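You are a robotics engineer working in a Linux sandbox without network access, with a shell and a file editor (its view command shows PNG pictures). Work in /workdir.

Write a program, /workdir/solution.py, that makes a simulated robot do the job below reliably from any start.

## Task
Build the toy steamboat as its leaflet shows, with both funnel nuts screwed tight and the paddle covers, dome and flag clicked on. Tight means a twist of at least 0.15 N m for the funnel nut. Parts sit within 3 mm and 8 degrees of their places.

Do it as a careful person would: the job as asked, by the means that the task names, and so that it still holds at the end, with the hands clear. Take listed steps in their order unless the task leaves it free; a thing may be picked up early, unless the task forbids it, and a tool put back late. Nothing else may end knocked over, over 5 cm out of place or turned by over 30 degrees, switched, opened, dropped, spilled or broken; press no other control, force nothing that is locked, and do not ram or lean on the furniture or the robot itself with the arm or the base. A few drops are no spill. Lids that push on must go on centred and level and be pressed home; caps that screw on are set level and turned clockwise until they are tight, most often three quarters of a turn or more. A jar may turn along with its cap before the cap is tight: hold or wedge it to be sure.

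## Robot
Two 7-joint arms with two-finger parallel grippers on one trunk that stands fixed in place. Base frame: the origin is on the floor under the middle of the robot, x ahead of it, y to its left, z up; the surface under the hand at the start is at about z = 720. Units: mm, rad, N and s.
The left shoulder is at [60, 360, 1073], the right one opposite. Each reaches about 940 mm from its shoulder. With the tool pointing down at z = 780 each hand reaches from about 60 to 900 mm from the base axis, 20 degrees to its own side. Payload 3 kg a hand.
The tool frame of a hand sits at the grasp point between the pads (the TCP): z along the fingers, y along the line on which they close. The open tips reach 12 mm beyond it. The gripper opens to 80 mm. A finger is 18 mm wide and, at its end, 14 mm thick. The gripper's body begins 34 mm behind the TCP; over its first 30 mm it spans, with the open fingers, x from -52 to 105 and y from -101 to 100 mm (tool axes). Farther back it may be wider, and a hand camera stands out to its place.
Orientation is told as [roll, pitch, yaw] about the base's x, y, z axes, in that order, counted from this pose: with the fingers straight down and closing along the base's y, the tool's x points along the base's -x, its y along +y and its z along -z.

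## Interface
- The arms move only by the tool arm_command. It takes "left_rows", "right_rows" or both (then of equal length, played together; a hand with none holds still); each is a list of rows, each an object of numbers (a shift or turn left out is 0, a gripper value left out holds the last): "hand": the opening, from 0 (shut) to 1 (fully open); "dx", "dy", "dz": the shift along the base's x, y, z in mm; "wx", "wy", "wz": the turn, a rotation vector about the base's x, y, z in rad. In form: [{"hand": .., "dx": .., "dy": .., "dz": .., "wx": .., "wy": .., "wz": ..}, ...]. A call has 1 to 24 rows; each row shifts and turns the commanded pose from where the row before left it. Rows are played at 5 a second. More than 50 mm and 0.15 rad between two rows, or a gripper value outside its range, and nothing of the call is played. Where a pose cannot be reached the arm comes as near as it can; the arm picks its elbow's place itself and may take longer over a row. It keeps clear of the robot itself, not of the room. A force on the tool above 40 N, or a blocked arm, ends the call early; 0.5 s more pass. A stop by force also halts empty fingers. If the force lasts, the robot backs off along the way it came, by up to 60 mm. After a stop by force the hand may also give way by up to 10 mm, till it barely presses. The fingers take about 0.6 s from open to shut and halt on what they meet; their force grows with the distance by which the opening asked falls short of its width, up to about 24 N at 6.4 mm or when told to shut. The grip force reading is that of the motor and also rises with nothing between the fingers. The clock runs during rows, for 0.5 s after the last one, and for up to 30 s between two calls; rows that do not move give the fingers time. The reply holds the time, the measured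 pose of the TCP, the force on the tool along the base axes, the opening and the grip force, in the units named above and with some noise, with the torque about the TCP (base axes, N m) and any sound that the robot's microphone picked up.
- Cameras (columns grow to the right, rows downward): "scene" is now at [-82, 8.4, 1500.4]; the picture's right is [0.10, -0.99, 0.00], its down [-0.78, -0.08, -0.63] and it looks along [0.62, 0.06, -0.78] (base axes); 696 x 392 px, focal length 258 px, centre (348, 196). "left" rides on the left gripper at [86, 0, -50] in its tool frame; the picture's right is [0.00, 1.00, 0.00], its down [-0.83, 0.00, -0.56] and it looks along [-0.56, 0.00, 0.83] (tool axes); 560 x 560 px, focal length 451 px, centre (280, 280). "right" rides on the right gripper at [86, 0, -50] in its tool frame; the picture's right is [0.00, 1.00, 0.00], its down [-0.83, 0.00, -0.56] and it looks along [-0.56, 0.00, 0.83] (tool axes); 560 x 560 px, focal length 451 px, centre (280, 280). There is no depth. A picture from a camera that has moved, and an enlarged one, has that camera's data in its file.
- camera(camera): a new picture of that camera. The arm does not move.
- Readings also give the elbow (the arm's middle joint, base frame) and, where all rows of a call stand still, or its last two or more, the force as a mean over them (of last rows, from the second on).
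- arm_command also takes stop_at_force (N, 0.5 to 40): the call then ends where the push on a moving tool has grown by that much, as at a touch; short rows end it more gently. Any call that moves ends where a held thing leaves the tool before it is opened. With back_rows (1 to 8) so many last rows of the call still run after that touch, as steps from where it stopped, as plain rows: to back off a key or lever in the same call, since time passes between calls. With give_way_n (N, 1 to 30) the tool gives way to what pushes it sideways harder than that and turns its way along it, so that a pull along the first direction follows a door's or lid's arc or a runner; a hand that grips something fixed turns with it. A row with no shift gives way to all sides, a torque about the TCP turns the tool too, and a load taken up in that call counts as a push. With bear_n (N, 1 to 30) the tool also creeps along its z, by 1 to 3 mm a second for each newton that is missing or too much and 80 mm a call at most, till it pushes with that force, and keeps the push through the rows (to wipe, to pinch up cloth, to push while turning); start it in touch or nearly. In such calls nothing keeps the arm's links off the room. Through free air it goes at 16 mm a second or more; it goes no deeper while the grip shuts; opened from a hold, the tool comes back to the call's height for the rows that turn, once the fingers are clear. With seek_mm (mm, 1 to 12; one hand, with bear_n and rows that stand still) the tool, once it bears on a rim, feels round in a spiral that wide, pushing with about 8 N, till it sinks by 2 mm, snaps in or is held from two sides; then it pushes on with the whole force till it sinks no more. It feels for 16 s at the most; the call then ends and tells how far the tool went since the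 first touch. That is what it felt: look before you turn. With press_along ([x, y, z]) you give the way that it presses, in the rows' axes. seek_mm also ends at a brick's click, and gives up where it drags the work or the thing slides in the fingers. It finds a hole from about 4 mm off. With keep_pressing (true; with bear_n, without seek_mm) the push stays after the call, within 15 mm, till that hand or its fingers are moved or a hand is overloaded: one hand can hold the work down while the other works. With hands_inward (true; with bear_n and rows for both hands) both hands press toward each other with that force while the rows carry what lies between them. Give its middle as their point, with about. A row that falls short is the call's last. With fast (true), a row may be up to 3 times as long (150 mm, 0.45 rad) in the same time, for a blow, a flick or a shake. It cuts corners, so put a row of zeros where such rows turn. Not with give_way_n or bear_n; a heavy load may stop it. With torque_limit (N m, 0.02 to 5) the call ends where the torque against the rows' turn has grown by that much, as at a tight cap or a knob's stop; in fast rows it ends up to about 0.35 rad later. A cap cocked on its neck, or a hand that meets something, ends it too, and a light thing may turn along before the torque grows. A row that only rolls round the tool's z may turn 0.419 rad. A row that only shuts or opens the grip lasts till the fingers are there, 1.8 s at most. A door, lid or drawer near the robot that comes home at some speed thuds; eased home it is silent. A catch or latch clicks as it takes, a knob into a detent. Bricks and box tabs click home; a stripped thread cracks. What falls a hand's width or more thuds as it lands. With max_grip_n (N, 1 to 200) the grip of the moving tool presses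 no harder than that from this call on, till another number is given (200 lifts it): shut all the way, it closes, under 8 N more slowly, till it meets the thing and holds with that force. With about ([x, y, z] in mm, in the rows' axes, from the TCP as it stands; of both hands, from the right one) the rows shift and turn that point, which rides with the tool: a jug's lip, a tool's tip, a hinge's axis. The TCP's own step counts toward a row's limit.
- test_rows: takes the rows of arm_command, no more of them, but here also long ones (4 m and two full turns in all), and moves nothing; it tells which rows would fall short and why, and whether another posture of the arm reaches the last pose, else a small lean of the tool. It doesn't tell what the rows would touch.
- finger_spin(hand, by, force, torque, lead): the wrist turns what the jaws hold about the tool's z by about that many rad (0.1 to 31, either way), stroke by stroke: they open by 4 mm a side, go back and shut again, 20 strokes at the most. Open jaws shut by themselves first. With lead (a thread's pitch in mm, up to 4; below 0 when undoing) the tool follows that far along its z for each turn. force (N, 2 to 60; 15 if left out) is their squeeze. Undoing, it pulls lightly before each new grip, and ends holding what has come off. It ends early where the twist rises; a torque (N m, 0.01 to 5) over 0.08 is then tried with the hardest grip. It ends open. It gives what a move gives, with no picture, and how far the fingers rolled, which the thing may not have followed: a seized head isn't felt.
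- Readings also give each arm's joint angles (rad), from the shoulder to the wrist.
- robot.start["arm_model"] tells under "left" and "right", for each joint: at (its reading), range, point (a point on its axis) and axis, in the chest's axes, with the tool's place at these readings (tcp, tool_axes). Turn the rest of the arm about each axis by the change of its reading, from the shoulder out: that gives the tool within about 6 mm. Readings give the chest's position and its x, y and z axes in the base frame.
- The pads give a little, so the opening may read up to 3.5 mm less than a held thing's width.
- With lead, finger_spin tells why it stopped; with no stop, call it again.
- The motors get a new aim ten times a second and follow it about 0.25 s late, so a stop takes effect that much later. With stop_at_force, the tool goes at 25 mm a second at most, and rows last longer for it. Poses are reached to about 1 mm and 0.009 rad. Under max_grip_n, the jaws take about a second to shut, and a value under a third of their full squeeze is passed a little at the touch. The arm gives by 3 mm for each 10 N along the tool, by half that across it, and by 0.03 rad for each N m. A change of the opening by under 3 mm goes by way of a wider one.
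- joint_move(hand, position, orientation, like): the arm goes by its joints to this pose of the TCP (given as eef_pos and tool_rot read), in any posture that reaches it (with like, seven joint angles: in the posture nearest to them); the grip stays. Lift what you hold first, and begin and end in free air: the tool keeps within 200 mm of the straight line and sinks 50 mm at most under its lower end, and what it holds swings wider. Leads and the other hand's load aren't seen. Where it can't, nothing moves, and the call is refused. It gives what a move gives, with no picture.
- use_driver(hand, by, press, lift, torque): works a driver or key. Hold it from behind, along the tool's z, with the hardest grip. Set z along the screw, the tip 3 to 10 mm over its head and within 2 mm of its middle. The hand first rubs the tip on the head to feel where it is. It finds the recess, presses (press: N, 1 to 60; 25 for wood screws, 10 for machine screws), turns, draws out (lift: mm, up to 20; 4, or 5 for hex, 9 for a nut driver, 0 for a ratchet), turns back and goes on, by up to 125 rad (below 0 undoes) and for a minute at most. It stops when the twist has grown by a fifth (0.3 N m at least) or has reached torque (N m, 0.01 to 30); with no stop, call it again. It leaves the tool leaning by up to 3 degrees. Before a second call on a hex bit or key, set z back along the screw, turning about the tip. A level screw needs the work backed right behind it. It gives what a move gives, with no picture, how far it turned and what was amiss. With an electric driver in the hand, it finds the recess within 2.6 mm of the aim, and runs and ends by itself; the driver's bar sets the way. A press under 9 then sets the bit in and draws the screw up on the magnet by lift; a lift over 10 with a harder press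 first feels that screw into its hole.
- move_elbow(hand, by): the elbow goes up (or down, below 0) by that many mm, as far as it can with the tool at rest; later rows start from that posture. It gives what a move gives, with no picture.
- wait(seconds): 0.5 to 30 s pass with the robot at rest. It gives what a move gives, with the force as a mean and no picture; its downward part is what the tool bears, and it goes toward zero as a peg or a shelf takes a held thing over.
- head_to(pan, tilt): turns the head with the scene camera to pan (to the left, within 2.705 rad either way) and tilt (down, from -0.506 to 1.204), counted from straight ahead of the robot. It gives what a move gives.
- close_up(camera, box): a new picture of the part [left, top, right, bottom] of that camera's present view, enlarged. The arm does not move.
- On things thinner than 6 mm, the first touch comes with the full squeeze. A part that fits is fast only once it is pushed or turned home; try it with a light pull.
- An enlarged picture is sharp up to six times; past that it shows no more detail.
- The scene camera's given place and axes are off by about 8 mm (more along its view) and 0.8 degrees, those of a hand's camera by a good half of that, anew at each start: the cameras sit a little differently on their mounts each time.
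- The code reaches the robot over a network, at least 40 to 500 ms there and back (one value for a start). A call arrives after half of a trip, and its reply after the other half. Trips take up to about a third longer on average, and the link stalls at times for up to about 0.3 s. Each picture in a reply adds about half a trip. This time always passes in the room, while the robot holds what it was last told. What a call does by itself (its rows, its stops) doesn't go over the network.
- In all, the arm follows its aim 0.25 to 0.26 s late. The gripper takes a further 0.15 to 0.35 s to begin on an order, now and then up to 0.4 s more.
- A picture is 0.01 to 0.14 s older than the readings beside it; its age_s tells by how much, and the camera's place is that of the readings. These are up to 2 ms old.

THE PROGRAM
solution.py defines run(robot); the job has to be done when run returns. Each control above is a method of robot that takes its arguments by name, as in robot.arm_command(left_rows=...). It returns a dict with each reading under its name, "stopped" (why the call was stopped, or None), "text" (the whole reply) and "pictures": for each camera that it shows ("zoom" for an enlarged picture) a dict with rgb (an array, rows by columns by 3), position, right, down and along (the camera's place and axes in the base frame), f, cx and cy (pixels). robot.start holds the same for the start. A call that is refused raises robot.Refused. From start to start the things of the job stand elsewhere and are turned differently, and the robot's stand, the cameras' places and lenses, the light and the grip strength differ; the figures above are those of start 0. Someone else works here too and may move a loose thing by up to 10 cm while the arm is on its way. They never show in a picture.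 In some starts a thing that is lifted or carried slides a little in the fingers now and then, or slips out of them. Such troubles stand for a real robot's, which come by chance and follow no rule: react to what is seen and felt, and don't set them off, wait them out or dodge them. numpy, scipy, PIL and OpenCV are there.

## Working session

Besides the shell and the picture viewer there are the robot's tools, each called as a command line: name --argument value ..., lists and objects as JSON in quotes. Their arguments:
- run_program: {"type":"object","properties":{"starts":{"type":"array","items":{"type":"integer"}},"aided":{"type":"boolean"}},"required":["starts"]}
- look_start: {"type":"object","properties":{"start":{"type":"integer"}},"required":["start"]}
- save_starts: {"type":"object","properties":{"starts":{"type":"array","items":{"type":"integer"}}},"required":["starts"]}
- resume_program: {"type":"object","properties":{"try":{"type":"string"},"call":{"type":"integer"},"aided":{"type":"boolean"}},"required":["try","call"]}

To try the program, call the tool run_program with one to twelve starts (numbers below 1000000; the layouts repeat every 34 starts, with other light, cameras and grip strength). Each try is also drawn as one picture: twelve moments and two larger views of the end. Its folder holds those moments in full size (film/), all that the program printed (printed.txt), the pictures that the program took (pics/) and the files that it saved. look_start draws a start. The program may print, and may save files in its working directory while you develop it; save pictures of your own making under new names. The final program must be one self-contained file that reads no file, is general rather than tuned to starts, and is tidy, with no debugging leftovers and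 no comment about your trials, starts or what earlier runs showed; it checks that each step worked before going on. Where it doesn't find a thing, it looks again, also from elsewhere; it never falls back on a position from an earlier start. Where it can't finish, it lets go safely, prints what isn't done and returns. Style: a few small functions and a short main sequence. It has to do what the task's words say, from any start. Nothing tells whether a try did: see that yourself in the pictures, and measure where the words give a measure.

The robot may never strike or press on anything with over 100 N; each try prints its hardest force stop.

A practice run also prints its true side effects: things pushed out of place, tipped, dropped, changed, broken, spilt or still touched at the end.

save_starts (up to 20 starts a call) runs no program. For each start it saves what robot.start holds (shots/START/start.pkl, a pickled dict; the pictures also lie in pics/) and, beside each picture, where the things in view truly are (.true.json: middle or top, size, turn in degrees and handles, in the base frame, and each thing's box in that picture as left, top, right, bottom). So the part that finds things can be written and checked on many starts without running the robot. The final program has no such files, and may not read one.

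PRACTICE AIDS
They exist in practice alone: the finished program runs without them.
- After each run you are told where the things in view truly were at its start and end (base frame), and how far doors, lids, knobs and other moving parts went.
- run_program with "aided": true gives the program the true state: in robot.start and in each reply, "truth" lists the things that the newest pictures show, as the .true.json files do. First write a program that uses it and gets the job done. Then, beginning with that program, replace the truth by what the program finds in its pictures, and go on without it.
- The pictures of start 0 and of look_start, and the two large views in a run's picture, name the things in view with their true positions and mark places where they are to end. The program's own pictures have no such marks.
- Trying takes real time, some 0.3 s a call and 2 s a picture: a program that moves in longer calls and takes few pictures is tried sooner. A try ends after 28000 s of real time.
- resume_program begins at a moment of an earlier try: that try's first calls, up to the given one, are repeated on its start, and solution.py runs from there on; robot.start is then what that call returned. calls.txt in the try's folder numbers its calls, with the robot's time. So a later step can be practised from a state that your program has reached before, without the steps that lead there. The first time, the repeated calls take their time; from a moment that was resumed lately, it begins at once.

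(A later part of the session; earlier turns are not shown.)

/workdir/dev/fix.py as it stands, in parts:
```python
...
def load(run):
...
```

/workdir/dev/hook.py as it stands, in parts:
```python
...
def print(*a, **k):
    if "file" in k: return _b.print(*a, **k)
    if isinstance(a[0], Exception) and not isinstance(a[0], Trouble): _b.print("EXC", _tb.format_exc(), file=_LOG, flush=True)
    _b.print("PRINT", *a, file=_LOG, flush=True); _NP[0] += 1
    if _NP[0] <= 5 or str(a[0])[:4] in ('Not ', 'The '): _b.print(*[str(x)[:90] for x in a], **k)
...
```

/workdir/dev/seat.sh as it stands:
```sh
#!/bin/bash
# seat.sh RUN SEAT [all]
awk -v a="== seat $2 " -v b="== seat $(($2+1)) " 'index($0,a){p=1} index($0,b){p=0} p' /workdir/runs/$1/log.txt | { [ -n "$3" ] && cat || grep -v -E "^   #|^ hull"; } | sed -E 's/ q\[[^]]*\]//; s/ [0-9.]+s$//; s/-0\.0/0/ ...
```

run_program --starts '[136,138,141,142,144,146,147,149,150,151,154,155]'

```text
start 136: the program ran to its end; ended at 1166 s after 651 calls; force stops 0; side effects: none; picture: runs/031_start136/film.png
truly, at the start (base frame, mm): ballast weight middle [431.0, -114.0, 740.0], turned -81.0 degrees; steamboat cabin middle [495.0, 65.0, 743.0], turned -88.0 degrees; cabin roof middle [411.0, 60.0, 741.0], turned -90.0 degrees; steamboat funnel middle [361.0, 150.0, 737.0], turned 162.0 degrees; paddle wheel middle [500.0, 306.0, 759.0], turned -90.0 degrees; steamboat funnel middle [394.0, 456.0, 737.0], turned 0.0 degrees; paddle wheel middle [420.0, 306.0, 759.0], turned -90.0 degrees; steamboat wheelhouse middle [359.0, 284.0, 748.0], turned -77.0 degrees; steamboat mast middle [680.0, -190.0, 768.0], turned -90.0 degrees; orange lifebuoy middle [420.0, -26.0, 734.0], turned 83.0 degrees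; white lifebuoy middle [445.0, -342.0, 725.0], turned -175.0 degrees; purple lifebuoy middle [566.0, -306.0, 725.0], turned 128.0 degrees; duck captain middle [790.0, -193.0, 741.0], turned 107.0 degrees; funnel nut middle [479.0, 186.0, 736.0], turned -76.0 degrees; paddle cover middle [554.0, 333.0, 741.0], turned -86.0 degrees; funnel nut middle [373.0, -126.0, 733.0], turned -131.0 degrees
truly, at the end (base frame, mm): steamboat cabin middle [627.0, 95.0, 779.0], turned -91.0 degrees; cabin roof middle [627.0, 95.0, 797.0], turned -91.0 degrees; steamboat funnel middle [627.0, 124.0, 818.0], turned 161.0 degrees; steamboat funnel middle [627.0, 66.0, 818.0], turned -2.0 degrees; steamboat wheelhouse middle [627.0, 12.0, 789.0], turned -78.0 degrees; steamboat mast middle [625.0, -78.0, 804.0], turned -94.0 degrees; orange lifebuoy middle [628.0, 178.0, 770.0], turned -127.0 degrees; purple lifebuoy middle [628.0, 178.0, 792.0], turned 143.0 degrees; duck captain middle [626.0, -37.0, 786.0], turned -90.0 degrees; funnel nut middle [627.0, 124.0, 841.0], turned 54.0 degrees; paddle cover middle [693.0, 94.0, 777.0], turned -90.0 degrees; funnel nut middle [627.0, 66.0, 841.0], turned -50.0 degrees; paddle cover middle [561.0, 96.0, 777.0], turned -91.0 degrees; wheelhouse dome middle [627.0, 12.0, 816.0], turned -90.0 degrees; steamboat flag middle [625.0, -66.0, 843.0], turned -91.0 degrees
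The steamboat is built.

start 138: the program ran to its end; ended at 1724 s after 981 calls; force stops 0; side effects: none; picture: runs/031_start138/film.png
truly, at the start (base frame, mm): ballast weight middle [770.0, -241.0, 731.0], turned 48.0 degrees; steamboat cabin middle [417.0, 174.0, 743.0], turned 172.0 degrees; cabin roof middle [361.0, 10.0, 741.0], turned -90.0 degrees; steamboat funnel middle [307.0, -88.0, 737.0], turned 86.0 degrees; paddle wheel middle [450.0, 256.0, 759.0], turned -90.0 degrees; steamboat funnel middle [411.0, 334.0, 737.0], turned -3.0 degrees; paddle wheel middle [370.0, 256.0, 759.0], turned -90.0 degrees; steamboat wheelhouse middle [596.0, 283.0, 753.0], turned -7.0 degrees; steamboat mast middle [630.0, -240.0, 768.0], turned -90.0 degrees; orange lifebuoy middle [349.0, -150.0, 734.0], turned -138.0 degrees; white lifebuoy middle [443.0, -250.0, 734.0], turned -27.0 degrees; purple lifebuoy middle [552.0, -323.0, 725.0], turned 41.0 degrees; duck captain middle [440.0, -394.0, 741.0], turned -19.0 degrees; funnel nut middle [404.0, -81.0, 736.0], turned -78.0 degrees; paddle cover middle [513.0, 268.0, 741.0], turned 81.0 degrees; funnel nut middle [459.0, -190.0, 736.0], turned 91.0 degrees
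truly, at the end (base frame, mm): steamboat cabin middle [578.0, 43.0, 779.0], turned 89.0 degrees; cabin roof middle [578.0, 43.0, 797.0], turned -91.0 degrees; steamboat funnel middle [578.0, 15.0, 818.0], turned 85.0 degrees; steamboat funnel middle [579.0, 72.0, 818.0], turned 10.0 degrees; steamboat wheelhouse middle [577.0, -40.0, 789.0], turned -39.0 degrees; steamboat mast middle [574.0, -129.0, 804.0], turned -90.0 degrees; purple lifebuoy middle [580.0, 127.0, 792.0], turned 41.0 degrees; duck captain middle [576.0, -89.0, 786.0], turned -90.0 degrees; funnel nut middle [578.0, 73.0, 841.0], turned -100.0 degrees; paddle cover middle [512.0, 45.0, 777.0], turned 89.0 degrees; funnel nut middle [577.0, 15.0, 841.0], turned 66.0 degrees; paddle cover middle [644.0, 42.0, 777.0], turned 89.0 degrees; wheelhouse dome middle [577.0, -40.0, 816.0], turned 98.0 degrees; steamboat flag middle [575.0, -117.0, 843.0], turned -91.0 degrees
the ballast slipped out of the fingers
the right arm did not arrive: stopped in row 8 (right hand): the held thing left the tool; the commanded pose is now the measured one
the ballast slipped out of the fingers
the ballast is no longer where it was
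the hand met something on its way to the ballast
the hand met something on its way to the ballast
the hand met something on its way to the ballast
the hand met something on its way to the ballast
the left arm did not arrive: stopped in row 11 (left hand): the held thing left the tool; the commanded pose is now the measured one
the funnel slipped out of the fingers
The steamboat is built.

start 141: the program ran to its end; ended at 1157 s after 643 calls; force stops 0; side effects: none; picture: runs/031_start141/film.png
truly, at the start (base frame, mm): ballast weight middle [577.0, -316.0, 740.0], turned 147.0 degrees; steamboat cabin middle [445.0, -35.0, 743.0], turned -88.0 degrees; cabin roof middle [361.0, -40.0, 741.0], turned -90.0 degrees; steamboat funnel middle [465.0, 66.0, 746.0], turned -44.0 degrees; paddle wheel middle [450.0, 206.0, 759.0], turned -90.0 degrees; steamboat funnel middle [418.0, 315.0, 737.0], turned -144.0 degrees; paddle wheel middle [370.0, 206.0, 759.0], turned -90.0 degrees; steamboat wheelhouse middle [541.0, 166.0, 753.0], turned -107.0 degrees; steamboat mast middle [630.0, -290.0, 768.0], turned -90.0 degrees; orange lifebuoy middle [537.0, -380.0, 725.0], turned -83.0 degrees; white lifebuoy middle [309.0, -146.0, 725.0], turned 160.0 degrees; purple lifebuoy middle [392.0, -280.0, 734.0], turned -171.0 degrees; duck captain middle [507.0, -254.0, 750.0], turned -20.0 degrees; funnel nut middle [370.0, 75.0, 736.0], turned 174.0 degrees; paddle cover middle [726.0, 250.0, 732.0], turned 179.0 degrees; funnel nut middle [420.0, -341.0, 732.0], turned -8.0 degrees
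truly, at the end (base frame, mm): ballast weight middle [577.0, -6.0, 776.0], turned 148.0 degrees; steamboat cabin middle [577.0, -6.0, 779.0], turned -90.0 degrees; cabin roof middle [577.0, -6.0, 797.0], turned -90.0 degrees; steamboat funnel middle [577.0, 22.0, 818.0], turned -43.0 degrees; steamboat funnel middle [577.0, -36.0, 818.0], turned -143.0 degrees; steamboat wheelhouse middle [578.0, -90.0, 789.0], turned 163.0 degrees; steamboat mast middle [578.0, -179.0, 804.0], turned -90.0 degrees; orange lifebuoy middle [577.0, 76.0, 770.0], turned -39.0 degrees; purple lifebuoy middle [576.0, 76.0, 792.0], turned -171.0 degrees; duck captain middle [578.0, -138.0, 786.0], turned -90.0 degrees; funnel nut middle [577.0, 22.0, 841.0], turned 160.0 degrees; paddle cover middle [643.0, -6.0, 777.0], turned 90.0 degrees; funnel nut middle [578.0, -36.0, 841.0], turned -28.0 degrees; paddle cover middle [511.0, -7.0, 777.0], turned 90.0 degrees; wheelhouse dome middle [578.0, -90.0, 816.0], turned 47.0 degrees; steamboat flag middle [578.0, -167.0, 843.0], turned -90.0 degrees
The steamboat is built.

start 142: the program ran to its end; ended at 1484 s after 942 calls; force stops 0; side effects: none; picture: runs/031_start142/film.png
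truly, at the start (base frame, mm): ballast weight middle [354.0, -176.0, 734.0], turned 87.0 degrees; steamboat cabin middle [495.0, 65.0, 743.0], turned -88.0 degrees; cabin roof middle [411.0, 60.0, 741.0], turned -90.0 degrees; steamboat funnel middle [434.0, 398.0, 737.0], turned 119.0 degrees; paddle wheel middle [500.0, 306.0, 759.0], turned -90.0 degrees; steamboat funnel middle [500.0, 398.0, 737.0], turned -13.0 degrees; paddle wheel middle [420.0, 306.0, 759.0], turned -90.0 degrees; steamboat wheelhouse middle [385.0, 240.0, 753.0], turned -173.0 degrees; steamboat mast middle [680.0, -190.0, 768.0], turned -90.0 degrees; orange lifebuoy middle [462.0, -314.0, 725.0], turned -180.0 degrees; white lifebuoy middle [490.0, -115.0, 734.0], turned -90.0 degrees; purple lifebuoy middle [402.0, -306.0, 725.0], turned 63.0 degrees; duck captain middle [791.0, -224.0, 741.0], turned 105.0 degrees; funnel nut middle [508.0, 205.0, 736.0], turned -157.0 degrees; paddle cover middle [574.0, 360.0, 739.0], turned 98.0 degrees; funnel nut middle [639.0, -202.0, 736.0], turned -124.0 degrees
truly, at the end (base frame, mm): steamboat cabin middle [627.0, 97.0, 779.0], turned -90.0 degrees; cabin roof middle [628.0, 96.0, 797.0], turned -90.0 degrees; steamboat funnel middle [628.0, 67.0, 818.0], turned 112.0 degrees; steamboat funnel middle [628.0, 125.0, 818.0], turned -12.0 degrees; steamboat wheelhouse middle [385.0, 240.0, 753.0], turned -173.0 degrees; steamboat mast middle [680.0, -190.0, 768.0], turned -90.0 degrees; orange lifebuoy middle [462.0, -314.0, 725.0], turned -180.0 degrees; white lifebuoy middle [490.0, -115.0, 734.0], turned -90.0 degrees; purple lifebuoy middle [402.0, -306.0, 725.0], turned 63.0 degrees; duck captain middle [791.0, -224.0, 741.0],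 turned 105.0 degrees; funnel nut middle [628.0, 125.0, 841.0], turned -176.0 degrees; paddle cover middle [561.0, 97.0, 777.0], turned 90.0 degrees; funnel nut middle [639.0, -202.0, 736.0], turned -124.0 degrees; paddle cover middle [693.0, 96.0, 777.0], turned -90.0 degrees; wheelhouse dome middle [520.0, -204.0, 738.0], turned 31.0 degrees; steamboat flag middle [699.0, -261.0, 731.0], turned -164.0 degrees
no hand gets at the funnel nut
the funnel nut is no longer where it was
no hand gets at the funnel nut
no hand gets at the funnel nut
no hand gets at the funnel nut
no hand gets at the funnel nut
no hand gets at the funnel nut
no hand gets at the funnel nut
no hand gets at the funnel nut
no hand gets at the funnel nut
no hand gets at the funnel nut
no hand gets at the funnel nut
no hand gets at the funnel nut
no hand gets at the funnel nut
no hand gets at the funnel nut
no hand gets at the funnel nut
no hand gets at the funnel nut
no hand gets at the funnel nut
no hand gets at the funnel nut
Not done: funnel nut, wheelhouse, duck, mast, dome, flag, orange lifebuoy, white lifebuoy, purple lifebuoy

start 144: the program ran to its end; ended at 1123 s after 671 calls; force stops 0; side effects: none; picture: runs/031_start144/film.png
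truly, at the start (base frame, mm): ballast weight middle [383.0, 200.0, 740.0], turned 176.0 degrees; steamboat cabin middle [393.0, -104.0, 743.0], turned -87.0 degrees; cabin roof middle [311.0, 110.0, 741.0], turned -90.0 degrees; steamboat funnel middle [268.0, 205.0, 737.0], turned 46.0 degrees; paddle wheel middle [400.0, 356.0, 759.0], turned -90.0 degrees; steamboat funnel middle [441.0, 309.0, 746.0], turned 178.0 degrees; paddle wheel middle [320.0, 356.0, 759.0], turned -90.0 degrees; steamboat wheelhouse middle [301.0, 8.0, 753.0], turned -13.0 degrees; steamboat mast middle [580.0, -140.0, 768.0], turned -90.0 degrees; orange lifebuoy middle [454.0, -228.0, 725.0], turned -126.0 degrees; white lifebuoy middle [368.0, -236.0, 725.0], turned -118.0 degrees; purple lifebuoy middle [547.0, -184.0, 733.0], turned -17.0 degrees; duck captain middle [695.0, -123.0, 741.0], turned 113.0 degrees; funnel nut middle [514.0, -286.0, 727.0], turned -94.0 degrees; paddle cover middle [484.0, 485.0, 732.0], turned 66.0 degrees; funnel nut middle [378.0, 4.0, 736.0], turned 37.0 degrees
truly, at the end (base frame, mm): steamboat cabin middle [528.0, 143.0, 779.0], turned -89.0 degrees; cabin roof middle [528.0, 143.0, 797.0], turned -89.0 degrees; steamboat funnel middle [528.0, 114.0, 818.0], turned 47.0 degrees; steamboat funnel middle [527.0, 172.0, 818.0], turned 179.0 degrees; steamboat wheelhouse middle [528.0, 60.0, 789.0], turned 59.0 degrees; steamboat mast middle [529.0, -29.0, 804.0], turned -90.0 degrees; orange lifebuoy middle [527.0, 225.0, 770.0], turned -38.0 degrees; white lifebuoy middle [527.0, 226.0, 781.0], turned 47.0 degrees; purple lifebuoy middle [528.0, 225.0, 792.0], turned 8.0 degrees; duck captain middle [529.0, 12.0, 786.0], turned -90.0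 degrees; funnel nut middle [528.0, 114.0, 841.0], turned -109.0 degrees; paddle cover middle [461.0, 143.0, 777.0], turned 91.0 degrees; funnel nut middle [527.0, 172.0, 841.0], turned 21.0 degrees; paddle cover middle [593.0, 144.0, 777.0], turned -90.0 degrees; wheelhouse dome middle [528.0, 60.0, 816.0], turned -141.0 degrees; steamboat flag middle [529.0, -17.0, 843.0], turned -89.0 degrees
The steamboat is built.

start 146: the program ran to its end; ended at 1330 s after 818 calls; force stops 1, the hardest at 40 N; side effects: none; picture: runs/031_start146/film.png
truly, at the start (base frame, mm): ballast weight middle [254.0, 109.0, 734.0], turned 95.0 degrees; steamboat cabin middle [328.0, -175.0, 743.0], turned 178.0 degrees; cabin roof middle [311.0, 10.0, 741.0], turned -90.0 degrees; steamboat funnel middle [445.0, 399.0, 737.0], turned -113.0 degrees; paddle wheel middle [400.0, 256.0, 759.0], turned -90.0 degrees; steamboat funnel middle [297.0, 169.0, 746.0], turned 64.0 degrees; paddle wheel middle [320.0, 256.0, 759.0], turned -90.0 degrees; steamboat wheelhouse middle [332.0, 108.0, 753.0], turned -41.0 degrees; steamboat mast middle [580.0, -240.0, 768.0], turned -90.0 degrees; orange lifebuoy middle [468.0, -188.0, 734.0], turned 51.0 degrees; white lifebuoy middle [277.0, -249.0, 733.0], turned -60.0 degrees; purple lifebuoy middle [471.0, -358.0, 725.0], turned -28.0 degrees; duck captain middle [365.0, -109.0, 750.0], turned -99.0 degrees; funnel nut middle [390.0, -42.0, 736.0], turned 106.0 degrees; paddle cover middle [480.0, 261.0, 741.0], turned 131.0 degrees; funnel nut middle [460.0, -267.0, 736.0], turned -149.0 degrees
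truly, at the end (base frame, mm): steamboat cabin middle [528.0, 44.0, 779.0], turned -89.0 degrees; cabin roof middle [527.0, 43.0, 797.0], turned -89.0 degrees; steamboat funnel middle [528.0, 14.0, 818.0], turned -115.0 degrees; steamboat funnel middle [527.0, 72.0, 818.0], turned 65.0 degrees; steamboat wheelhouse middle [529.0, -39.0, 789.0], turned -41.0 degrees; steamboat mast middle [530.0, -130.0, 804.0], turned -90.0 degrees; orange lifebuoy middle [527.0, 126.0, 770.0], turned 96.0 degrees; white lifebuoy middle [526.0, 126.0, 781.0], turned 51.0 degrees; purple lifebuoy middle [527.0, 125.0, 792.0], turned 77.0 degrees; duck captain middle [530.0, -88.0, 786.0], turned -89.0 degrees; funnel nut middle [527.0, 73.0, 841.0], turned 89.0 degrees; paddle cover middle [461.0, 42.0, 777.0], turned 91.0 degrees; funnel nut middle [528.0, 15.0, 841.0], turned -167.0 degrees; paddle cover middle [593.0, 45.0, 777.0], turned -89.0 degrees; wheelhouse dome middle [529.0, -39.0, 816.0], turned 162.0 degrees; steamboat flag middle [530.0, -118.0, 843.0], turned -90.0 degrees
the paddle cover sits askew in the fingers
The steamboat is built.

start 147: the program ran to its end; ended at 1231 s after 661 calls; force stops 0; side effects: none; picture: runs/031_start147/film.png
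truly, at the start (base frame, mm): ballast weight middle [825.0, -158.0, 731.0], turned -176.0 degrees; steamboat cabin middle [495.0, 115.0, 743.0], turned -88.0 degrees; cabin roof middle [411.0, 110.0, 741.0], turned -90.0 degrees; steamboat funnel middle [413.0, 491.0, 737.0], turned -47.0 degrees; paddle wheel middle [500.0, 356.0, 759.0], turned -90.0 degrees; steamboat funnel middle [678.0, 437.0, 737.0], turned 42.0 degrees; paddle wheel middle [420.0, 356.0, 759.0], turned -90.0 degrees; steamboat wheelhouse middle [480.0, 222.0, 753.0], turned -57.0 degrees; steamboat mast middle [680.0, -140.0, 768.0], turned -90.0 degrees; orange lifebuoy middle [605.0, -262.0, 725.0], turned 133.0 degrees; white lifebuoy middle [568.0, -92.0, 734.0], turned -106.0 degrees; purple lifebuoy middle [560.0, -177.0, 734.0], turned 168.0 degrees; duck captain middle [544.0, -297.0, 741.0], turned -11.0 degrees; funnel nut middle [669.0, -98.0, 736.0], turned 133.0 degrees; paddle cover middle [514.0, 475.0, 732.0], turned -21.0 degrees; funnel nut middle [368.0, 211.0, 732.0], turned 81.0 degrees
truly, at the end (base frame, mm): ballast weight middle [627.0, 143.0, 776.0], turned -87.0 degrees; steamboat cabin middle [627.0, 143.0, 779.0], turned -90.0 degrees; cabin roof middle [627.0, 143.0, 797.0], turned -90.0 degrees; steamboat funnel middle [626.0, 114.0, 818.0], turned -47.0 degrees; steamboat funnel middle [627.0, 172.0, 818.0], turned 42.0 degrees; steamboat wheelhouse middle [627.0, 61.0, 789.0], turned -116.0 degrees; steamboat mast middle [626.0, -30.0, 804.0], turned -90.0 degrees; orange lifebuoy middle [628.0, 226.0, 770.0], turned 87.0 degrees; white lifebuoy middle [627.0, 225.0, 781.0], turned 60.0 degrees; purple lifebuoy middle [628.0, 225.0, 792.0], turned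 -43.0 degrees; duck captain middle [626.0, 11.0, 786.0], turned -89.0 degrees; funnel nut middle [627.0, 114.0, 841.0], turned 117.0 degrees; paddle cover middle [561.0, 144.0, 777.0], turned -91.0 degrees; funnel nut middle [627.0, 172.0, 841.0], turned 16.0 degrees; paddle cover middle [693.0, 143.0, 777.0], turned -90.0 degrees; wheelhouse dome middle [627.0, 61.0, 816.0], turned -103.0 degrees
The steamboat is built.

start 149: the program ran to its end; ended at 1219 s after 724 calls; force stops 0; side effects: none; picture: runs/031_start149/film.png
truly, at the start (base frame, mm): ballast weight middle [660.0, -401.0, 731.0], turned 143.0 degrees; steamboat cabin middle [545.0, -35.0, 743.0], turned -88.0 degrees; cabin roof middle [461.0, -40.0, 741.0], turned -90.0 degrees; steamboat funnel middle [412.0, 291.0, 737.0], turned 63.0 degrees; paddle wheel middle [550.0, 206.0, 759.0], turned -90.0 degrees; steamboat funnel middle [407.0, 111.0, 737.0], turned 9.0 degrees; paddle wheel middle [470.0, 206.0, 759.0], turned -90.0 degrees; steamboat wheelhouse middle [690.0, 175.0, 753.0], turned -3.0 degrees; steamboat mast middle [730.0, -290.0, 768.0], turned -90.0 degrees; orange lifebuoy middle [419.0, -244.0, 731.0], turned -102.0 degrees; white lifebuoy middle [769.0, -331.0, 731.0], turned 105.0 degrees; purple lifebuoy middle [547.0, -139.0, 734.0], turned -152.0 degrees; duck captain middle [493.0, -243.0, 750.0], turned 142.0 degrees; funnel nut middle [491.0, -184.0, 736.0], turned -79.0 degrees; paddle cover middle [666.0, 311.0, 732.0], turned 172.0 degrees; funnel nut middle [545.0, -263.0, 736.0], turned 81.0 degrees
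truly, at the end (base frame, mm): ballast weight middle [678.0, -7.0, 776.0], turned -126.0 degrees; steamboat cabin middle [678.0, -7.0, 779.0], turned -90.0 degrees; cabin roof middle [678.0, -7.0, 797.0], turned -90.0 degrees; steamboat funnel middle [678.0, -36.0, 818.0], turned 64.0 degrees; steamboat funnel middle [677.0, 23.0, 818.0], turned 9.0 degrees; steamboat wheelhouse middle [679.0, -89.0, 789.0], turned -33.0 degrees; steamboat mast middle [679.0, -180.0, 804.0], turned -90.0 degrees; orange lifebuoy middle [676.0, 76.0, 770.0], turned 137.0 degrees; white lifebuoy middle [677.0, 75.0, 781.0], turned -84.0 degrees; purple lifebuoy middle [677.0, 76.0, 792.0], turned -78.0 degrees; duck captain middle [679.0, -138.0, 786.0], turned -90.0 degrees; funnel nut middle [677.0, 22.0, 841.0], turned -96.0 degrees; paddle cover middle [612.0, -7.0, 777.0], turned 91.0 degrees; funnel nut middle [678.0, -36.0, 841.0], turned 63.0 degrees; paddle cover middle [744.0, -6.0, 777.0], turned -90.0 degrees; wheelhouse dome middle [679.0, -89.0, 816.0], turned -24.0 degrees
The steamboat is built.

start 150: the program ran to its end; ended at 1281 s after 654 calls; force stops 0; side effects: none; picture: runs/031_start150/film.png
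truly, at the start (base frame, mm): ballast weight middle [368.0, 118.0, 735.0], turned 3.0 degrees; steamboat cabin middle [398.0, -304.0, 743.0], turned -178.0 degrees; cabin roof middle [411.0, -40.0, 741.0], turned -90.0 degrees; steamboat funnel middle [363.0, -173.0, 731.0], turned 89.0 degrees; paddle wheel middle [500.0, 206.0, 759.0], turned -90.0 degrees; steamboat funnel middle [429.0, 290.0, 737.0], turned 98.0 degrees; paddle wheel middle [420.0, 206.0, 759.0], turned -90.0 degrees; steamboat wheelhouse middle [480.0, 125.0, 753.0], turned -59.0 degrees; steamboat mast middle [680.0, -290.0, 768.0], turned -90.0 degrees; orange lifebuoy middle [729.0, -315.0, 731.0], turned 23.0 degrees; white lifebuoy middle [512.0, -147.0, 734.0], turned 69.0 degrees; purple lifebuoy middle [607.0, -231.0, 734.0], turned -1.0 degrees; duck captain middle [663.0, -329.0, 750.0], turned 44.0 degrees; funnel nut middle [487.0, -429.0, 727.0], turned 10.0 degrees; paddle cover middle [588.0, 222.0, 741.0], turned -120.0 degrees; funnel nut middle [365.0, 58.0, 727.0], turned 75.0 degrees
truly, at the end (base frame, mm): steamboat cabin middle [627.0, -6.0, 779.0], turned -89.0 degrees; cabin roof middle [627.0, -6.0, 797.0], turned -89.0 degrees; steamboat funnel middle [628.0, 23.0, 818.0], turned 123.0 degrees; steamboat funnel middle [628.0, -35.0, 818.0], turned 96.0 degrees; steamboat wheelhouse middle [629.0, -88.0, 789.0], turned -59.0 degrees; steamboat mast middle [630.0, -178.0, 804.0], turned -90.0 degrees; orange lifebuoy middle [627.0, 77.0, 770.0], turned 142.0 degrees; white lifebuoy middle [626.0, 76.0, 781.0], turned 69.0 degrees; purple lifebuoy middle [627.0, 77.0, 792.0], turned -32.0 degrees; duck captain middle [629.0, -137.0, 786.0], turned -90.0 degrees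; funnel nut middle [628.0, -35.0, 841.0], turned -5.0 degrees; paddle cover middle [561.0, -7.0, 777.0], turned -89.0 degrees; funnel nut middle [627.0, 23.0, 841.0], turned 56.0 degrees; paddle cover middle [693.0, -5.0, 777.0], turned 91.0 degrees; wheelhouse dome middle [629.0, -88.0, 816.0], turned -10.0 degrees; steamboat flag middle [630.0, -166.0, 843.0], turned -91.0 degrees
the funnel could not be picked up
The steamboat is built.

start 151: the program ran to its end; ended at 1288 s after 724 calls; force stops 0; side effects: none; picture: runs/031_start151/film.png
truly, at the start (base frame, mm): ballast weight middle [519.0, -422.0, 731.0], turned -110.0 degrees; steamboat cabin middle [545.0, -85.0, 743.0], turned -88.0 degrees; cabin roof middle [461.0, -90.0, 741.0], turned -90.0 degrees; steamboat funnel middle [630.0, 192.0, 746.0], turned 25.0 degrees; paddle wheel middle [550.0, 156.0, 759.0], turned -90.0 degrees; steamboat funnel middle [500.0, 248.0, 737.0], turned 72.0 degrees; paddle wheel middle [470.0, 156.0, 759.0], turned -90.0 degrees; steamboat wheelhouse middle [652.0, 280.0, 744.0], turned -155.0 degrees; steamboat mast middle [730.0, -340.0, 768.0], turned -90.0 degrees; orange lifebuoy middle [775.0, -368.0, 733.0], turned 153.0 degrees; white lifebuoy middle [486.0, 68.0, 734.0], turned 64.0 degrees; purple lifebuoy middle [442.0, -415.0, 725.0], turned 69.0 degrees; duck captain middle [764.0, -300.0, 750.0], turned -4.0 degrees; funnel nut middle [422.0, 115.0, 733.0], turned 179.0 degrees; paddle cover middle [629.0, 84.0, 741.0], turned -176.0 degrees; funnel nut middle [450.0, -274.0, 736.0], turned -134.0 degrees
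truly, at the end (base frame, mm): steamboat cabin middle [678.0, -57.0, 779.0], turned -90.0 degrees; cabin roof middle [678.0, -56.0, 797.0], turned -88.0 degrees; steamboat funnel middle [678.0, -28.0, 818.0], turned 28.0 degrees; steamboat funnel middle [679.0, -85.0, 818.0], turned 74.0 degrees; steamboat wheelhouse middle [679.0, -139.0, 789.0], turned 115.0 degrees; steamboat mast middle [680.0, -229.0, 804.0], turned -90.0 degrees; orange lifebuoy middle [676.0, 26.0, 770.0], turned 98.0 degrees; white lifebuoy middle [676.0, 26.0, 781.0], turned 94.0 degrees; purple lifebuoy middle [677.0, 26.0, 792.0], turned 69.0 degrees; duck captain middle [680.0, -189.0, 786.0], turned -87.0 degrees; funnel nut middle [677.0, -27.0, 841.0], turned 74.0 degrees; paddle cover middle [744.0, -55.0, 777.0], turned -89.0 degrees; funnel nut middle [678.0, -85.0, 841.0], turned -154.0 degrees; paddle cover middle [612.0, -58.0, 777.0], turned -89.0 degrees; wheelhouse dome middle [679.0, -139.0, 816.0], turned -23.0 degrees; steamboat flag middle [680.0, -217.0, 843.0], turned -90.0 degrees
The steamboat is built.

start 154: the program ran to its end; ended at 1212 s after 711 calls; force stops 0; side effects: none; picture: runs/031_start154/film.png
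truly, at the start (base frame, mm): ballast weight middle [388.0, -294.0, 731.0], turned 11.0 degrees; steamboat cabin middle [495.0, 15.0, 743.0], turned -88.0 degrees; cabin roof middle [411.0, 10.0, 741.0], turned -90.0 degrees; steamboat funnel middle [512.0, 171.0, 746.0], turned 150.0 degrees; paddle wheel middle [500.0, 256.0, 759.0], turned -90.0 degrees; steamboat funnel middle [392.0, 368.0, 737.0], turned 40.0 degrees; paddle wheel middle [420.0, 256.0, 759.0], turned -90.0 degrees; steamboat wheelhouse middle [606.0, 229.0, 753.0], turned -123.0 degrees; steamboat mast middle [680.0, -240.0, 768.0], turned -90.0 degrees; orange lifebuoy middle [489.0, -220.0, 734.0], turned 55.0 degrees; white lifebuoy middle [543.0, -327.0, 725.0], turned -65.0 degrees; purple lifebuoy middle [501.0, -96.0, 734.0], turned 20.0 degrees; duck captain middle [559.0, -266.0, 750.0], turned 90.0 degrees; funnel nut middle [418.0, 104.0, 736.0], turned -51.0 degrees; paddle cover middle [553.0, 378.0, 732.0], turned -47.0 degrees; funnel nut middle [361.0, -95.0, 727.0], turned 92.0 degrees
truly, at the end (base frame, mm): steamboat cabin middle [628.0, 46.0, 779.0], turned -91.0 degrees; cabin roof middle [628.0, 46.0, 797.0], turned -91.0 degrees; steamboat funnel middle [628.0, 75.0, 818.0], turned 148.0 degrees; steamboat funnel middle [628.0, 17.0, 818.0], turned 38.0 degrees; steamboat wheelhouse middle [627.0, -37.0, 789.0], turned -123.0 degrees; steamboat mast middle [625.0, -127.0, 804.0], turned -90.0 degrees; orange lifebuoy middle [630.0, 128.0, 770.0], turned -143.0 degrees; white lifebuoy middle [630.0, 128.0, 781.0], turned -20.0 degrees; purple lifebuoy middle [629.0, 128.0, 792.0], turned 96.0 degrees; duck captain middle [625.0, -86.0, 786.0], turned -92.0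 degrees; funnel nut middle [629.0, 75.0, 841.0], turned -71.0 degrees; paddle cover middle [562.0, 48.0, 777.0], turned -91.0 degrees; funnel nut middle [628.0, 17.0, 841.0], turned 70.0 degrees; paddle cover middle [694.0, 45.0, 777.0], turned -91.0 degrees; wheelhouse dome middle [627.0, -37.0, 816.0], turned 37.0 degrees; steamboat flag middle [625.0, -115.0, 843.0], turned -92.0 degrees
the roof slipped out of the fingers
the right arm did not arrive: stopped in row 10 (right hand): the held thing left the tool; the commanded pose is now the measured one
the orange lifebuoy slipped out of the fingers
The steamboat is built.

start 155: the program ran to its end; ended at 1425 s after 825 calls; force stops 0; side effects: none; picture: runs/031_start155/film.png
truly, at the start (base frame, mm): ballast weight middle [483.0, -409.0, 731.0], turned -84.0 degrees; steamboat cabin middle [495.0, -35.0, 743.0], turned -88.0 degrees; cabin roof middle [411.0, -40.0, 741.0], turned -90.0 degrees; steamboat funnel middle [364.0, -129.0, 737.0], turned 155.0 degrees; paddle wheel middle [500.0, 206.0, 759.0], turned -90.0 degrees; steamboat funnel middle [469.0, 88.0, 746.0], turned -161.0 degrees; paddle wheel middle [420.0, 206.0, 759.0], turned -90.0 degrees; steamboat wheelhouse middle [552.0, 320.0, 739.0], turned 6.0 degrees; steamboat mast middle [680.0, -290.0, 768.0], turned -90.0 degrees; orange lifebuoy middle [574.0, -289.0, 734.0], turned -86.0 degrees; white lifebuoy middle [583.0, -406.0, 725.0], turned -98.0 degrees; purple lifebuoy middle [376.0, -306.0, 733.0], turned -70.0 degrees; duck captain middle [630.0, -368.0, 733.0], turned 164.0 degrees; funnel nut middle [505.0, -337.0, 733.0], turned 72.0 degrees; paddle cover middle [501.0, 338.0, 732.0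], turned -95.0 degrees; funnel nut middle [384.0, 63.0, 736.0], turned -3.0 degrees
truly, at the end (base frame, mm): steamboat cabin middle [627.0, -6.0, 779.0], turned -90.0 degrees; cabin roof middle [627.0, -6.0, 797.0], turned -90.0 degrees; steamboat funnel middle [628.0, -35.0, 818.0], turned 156.0 degrees; steamboat funnel middle [627.0, 23.0, 818.0], turned -161.0 degrees; steamboat wheelhouse middle [628.0, -88.0, 789.0], turned -124.0 degrees; steamboat mast middle [629.0, -179.0, 804.0], turned -86.0 degrees; orange lifebuoy middle [626.0, 76.0, 770.0], turned -141.0 degrees; white lifebuoy middle [627.0, 77.0, 781.0], turned -71.0 degrees; purple lifebuoy middle [626.0, 76.0, 792.0], turned 169.0 degrees; duck captain middle [628.0, -137.0, 786.0], turned -90.0 degrees; funnel nut middle [627.0, -35.0, 841.0], turned 57.0 degrees; paddle cover middle [561.0, -6.0, 777.0], turned -89.0 degrees; funnel nut middle [627.0, 23.0, 841.0], turned -28.0 degrees; paddle cover middle [693.0, -5.0, 777.0], turned -89.0 degrees; wheelhouse dome middle [628.0, -88.0, 816.0], turned 126.0 degrees; steamboat flag middle [629.0, -167.0, 843.0], turned -90.0 degrees
the cabin could not be picked up
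the flag does not sit right
the right arm did not arrive: stopped in row 11 (right hand): the held thing left the tool; the commanded pose is now the measured one
the orange lifebuoy slipped out of the fingers
the flag does not sit right
The steamboat is built.
```

```bash
cd /workdir; export OMP_NUM_THREADS=1; dev/seat.sh 019_start6 10; python - <<'E'
import cv2,glob,json,numpy as np
fs=sorted(glob.glob('runs/031_start142/pics/*_left.png')+glob.glob('runs/031_start142/pics/*_right.png')); ims=[]
for f in fs:
    j=json.load(open(f[:-4]+'.json')); p=np.array(j['position']); A=np.array([j['right'],j['down'],j['along']]); q=A@(np.array([639,-202,736])-p); u=q[:2]/q[2]*j['f']
    if 0<q[2]<260 and (abs(u)<120).all():
        im=cv2.resize(cv2.imread(f),(400,400),interpolation=cv2.INTER_AREA); cv2.putText(im,f.split('/')[-1],(5,25),0,.8,(0,0,255),2); ims.append(im)
print(len(ims)); cv2.imwrite('m.png',np.hstack(ims[:4]))
E
```

```text
== seat 10 funnel nut after call 376 cpu 100
 plan funnel nut seat  right take [298 10 -20 | 0 0 -105] put [29 -1 83 | 0 0 105] w30
 refit funnel nut  [297 10 -35 | 0 0 -9] moved 0 sup 0.58 sc 0.47 0.37 img 32
 plan funnel nut seat  right take [297 10 -20 | 0 0 -105] put [29 -1 83 | 0 0 -105] w30
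 in hand funnel nut slip [0 -0 0 | -0 1 0] sup 0.65 sc 0.46 img 33
 INSPECT funnel nut OK off [-0 -0.   0] astray 0.35 sup 0.60 sc 0.65 0.78 img 34
0Traceback (most recent call last):
  File "<stdin>", line 7, in <module>
    return _nx.concatenate(arrs, 1, dtype=dtype, casting=casting)
           ~~~~~~~~~~~~~~~^^^^^^^^^^^^^^^^^^^^^^^^^^^^^^^^^^^^^^^
ValueError: need at least one array to concatenate
```

View /workdir/m.png

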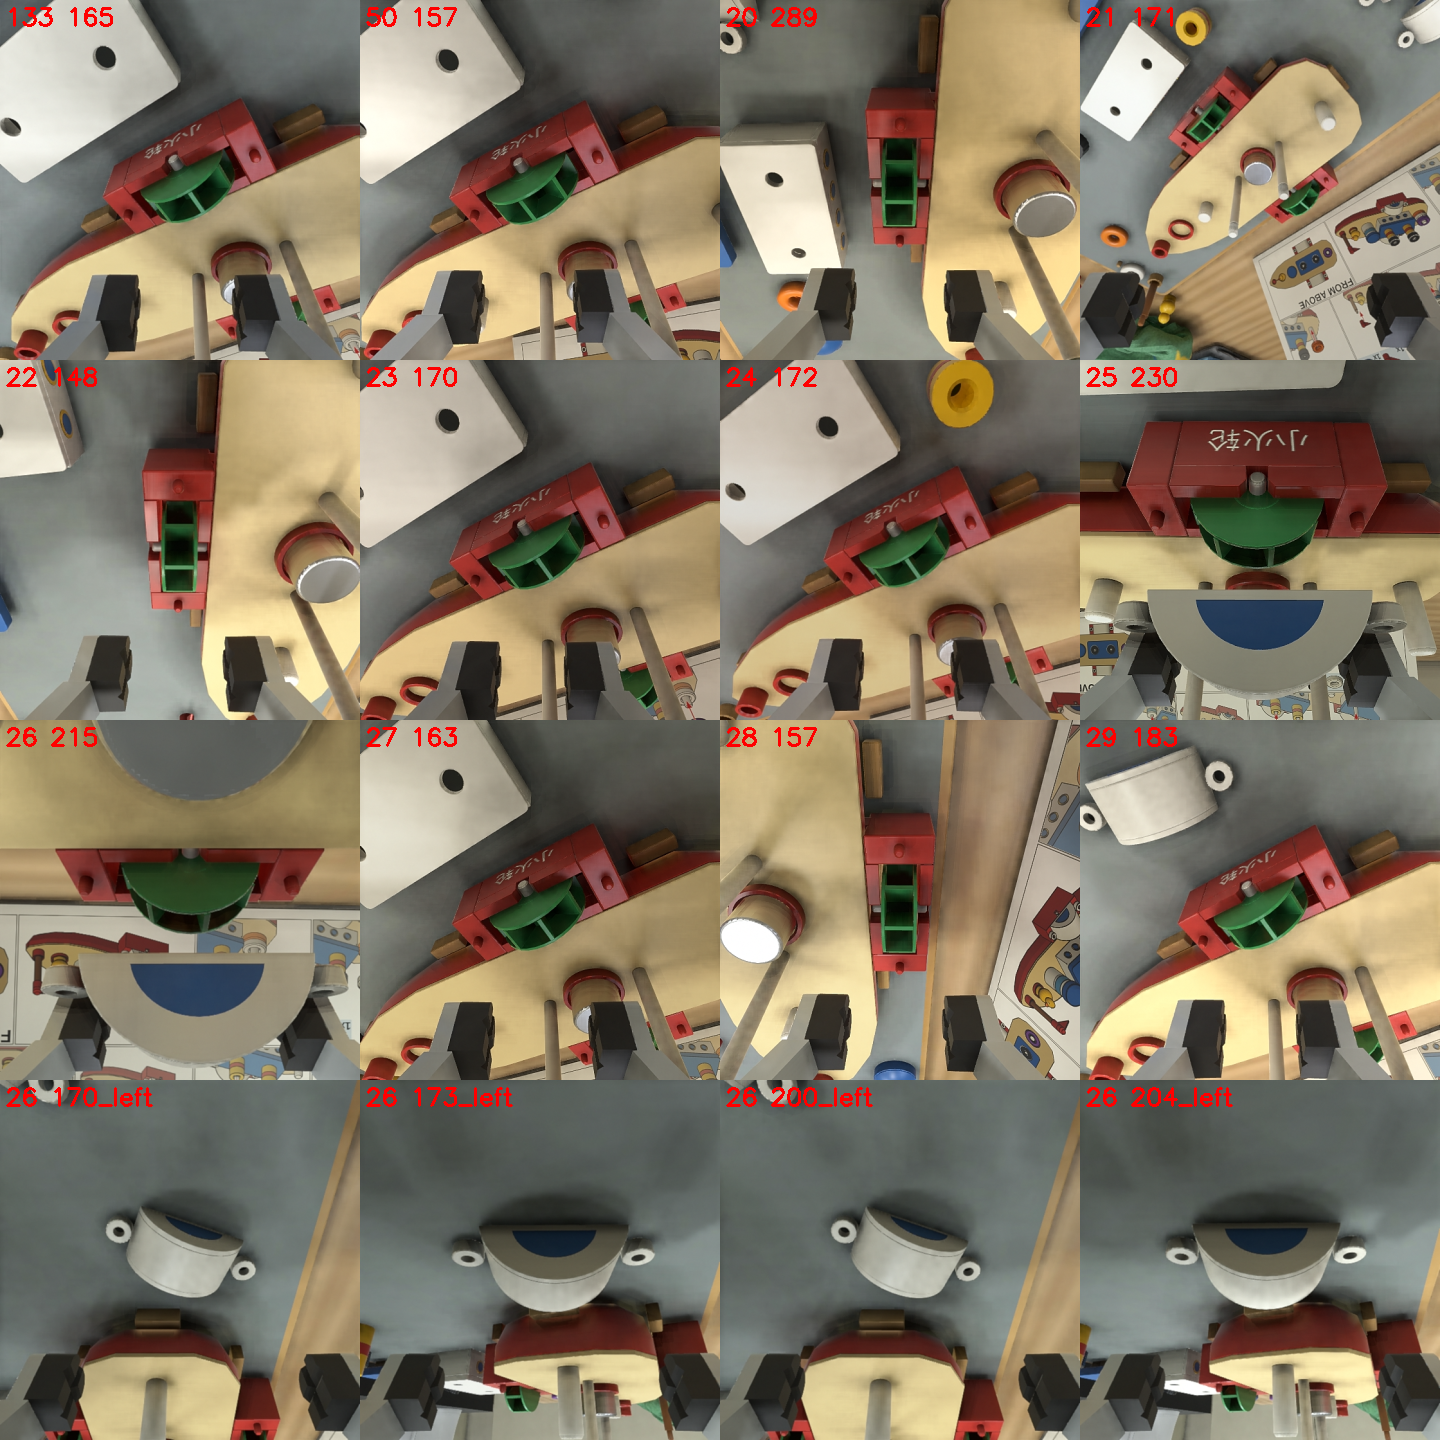

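```bash
cd /workdir; grep finger_spin runs/031_start142/calls.txt | tr '\n' ';'; python - <<'E'
import cv2,glob,json,numpy as np
fs=sorted(glob.glob('runs/031_start142/pics/*.png'),key=lambda f:int(f.split('/')[-1].split('_')[0])); out=[]; sel=[]
for f in fs:
    n=int(f.split('/')[-1].split('_')[0])
    if n<410 or n>620: continue
    j=json.load(open(f[:-4]+'.json')); p=np.array(j['position']); a=np.array(j['along']); g=p+a*(735-p[2])/a[2]
    out.append(f.split('/')[-1][:-4]+('' if 'zoom' in f or 'scene' in f else '(%d,%d)'%(95-g[1],g[0]-628)))
    if 'zoom' not in f and 'scene' not in f: sel.append(f)
print(' '.join(out))
ims=[]
for f in sel[2:10]:
    im=cv2.resize(cv2.imread(f),(380,380),interpolation=cv2.INTER_AREA); cv2.putText(im,f.split('/')[-1],(5,25),0,.8,(0,0,255),2); ims.append(im)
z=[cv2.resize(cv2.imread(f),(760,440)) for f in [f for f in fs if 'zoom' in f][6:8]]
cv2.imwrite('m.png',np.vstack([np.hstack(ims[:4]),np.hstack(ims[4:8]),np.hstack(z)]))
E
```

```text
378 552.5 s finger_spin;379 611.9 s finger_spin;380 645.0 s finger_spin;413_left(13,0) 429_left(5,40) 432_left(39,0) 436_left(-178,-257) 439_left(-169,-254) 446_right(-103,-255) 449_right(-94,-257) 453_right(-100,-258) 458_scene 459_zoom 460_zoom 461_zoom 462_zoom 463_zoom 464_zoom 469_left(-178,-258) 472_left(-170,-254) 475_left(-177,-242) 480_left(55,26) 485_left(0,27) 489_left(30,11) 493_left(38,85) 496_left(1,68) 507_left(11,97) 510_left(-13,101) 514_left(-5,68) 523_right(346,-182) 527_right(349,71) 531_right(132,-177) 535_right(126,68) 542_left(-89,-184) 546_left(-91,67) 550_left(-310,-180) 554_left(-309,66) 558_left(-14,94) 562_left(2,85) 565_left(-18,75) 570_scene 571_zoom 572_zoom 573_zoom 574_zoom 575_zoom 576_zoom 580_right(77,52) 583_right(80,48) 586_right(67,50) 591_scene 592_zoom 593_zoom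 594_zoom 595_zoom 596_zoom 597_zoom 601_right(111,44) 604_right(102,46) 609_right(350,-180) 613_right(348,71) 617_right(129,-181)
```

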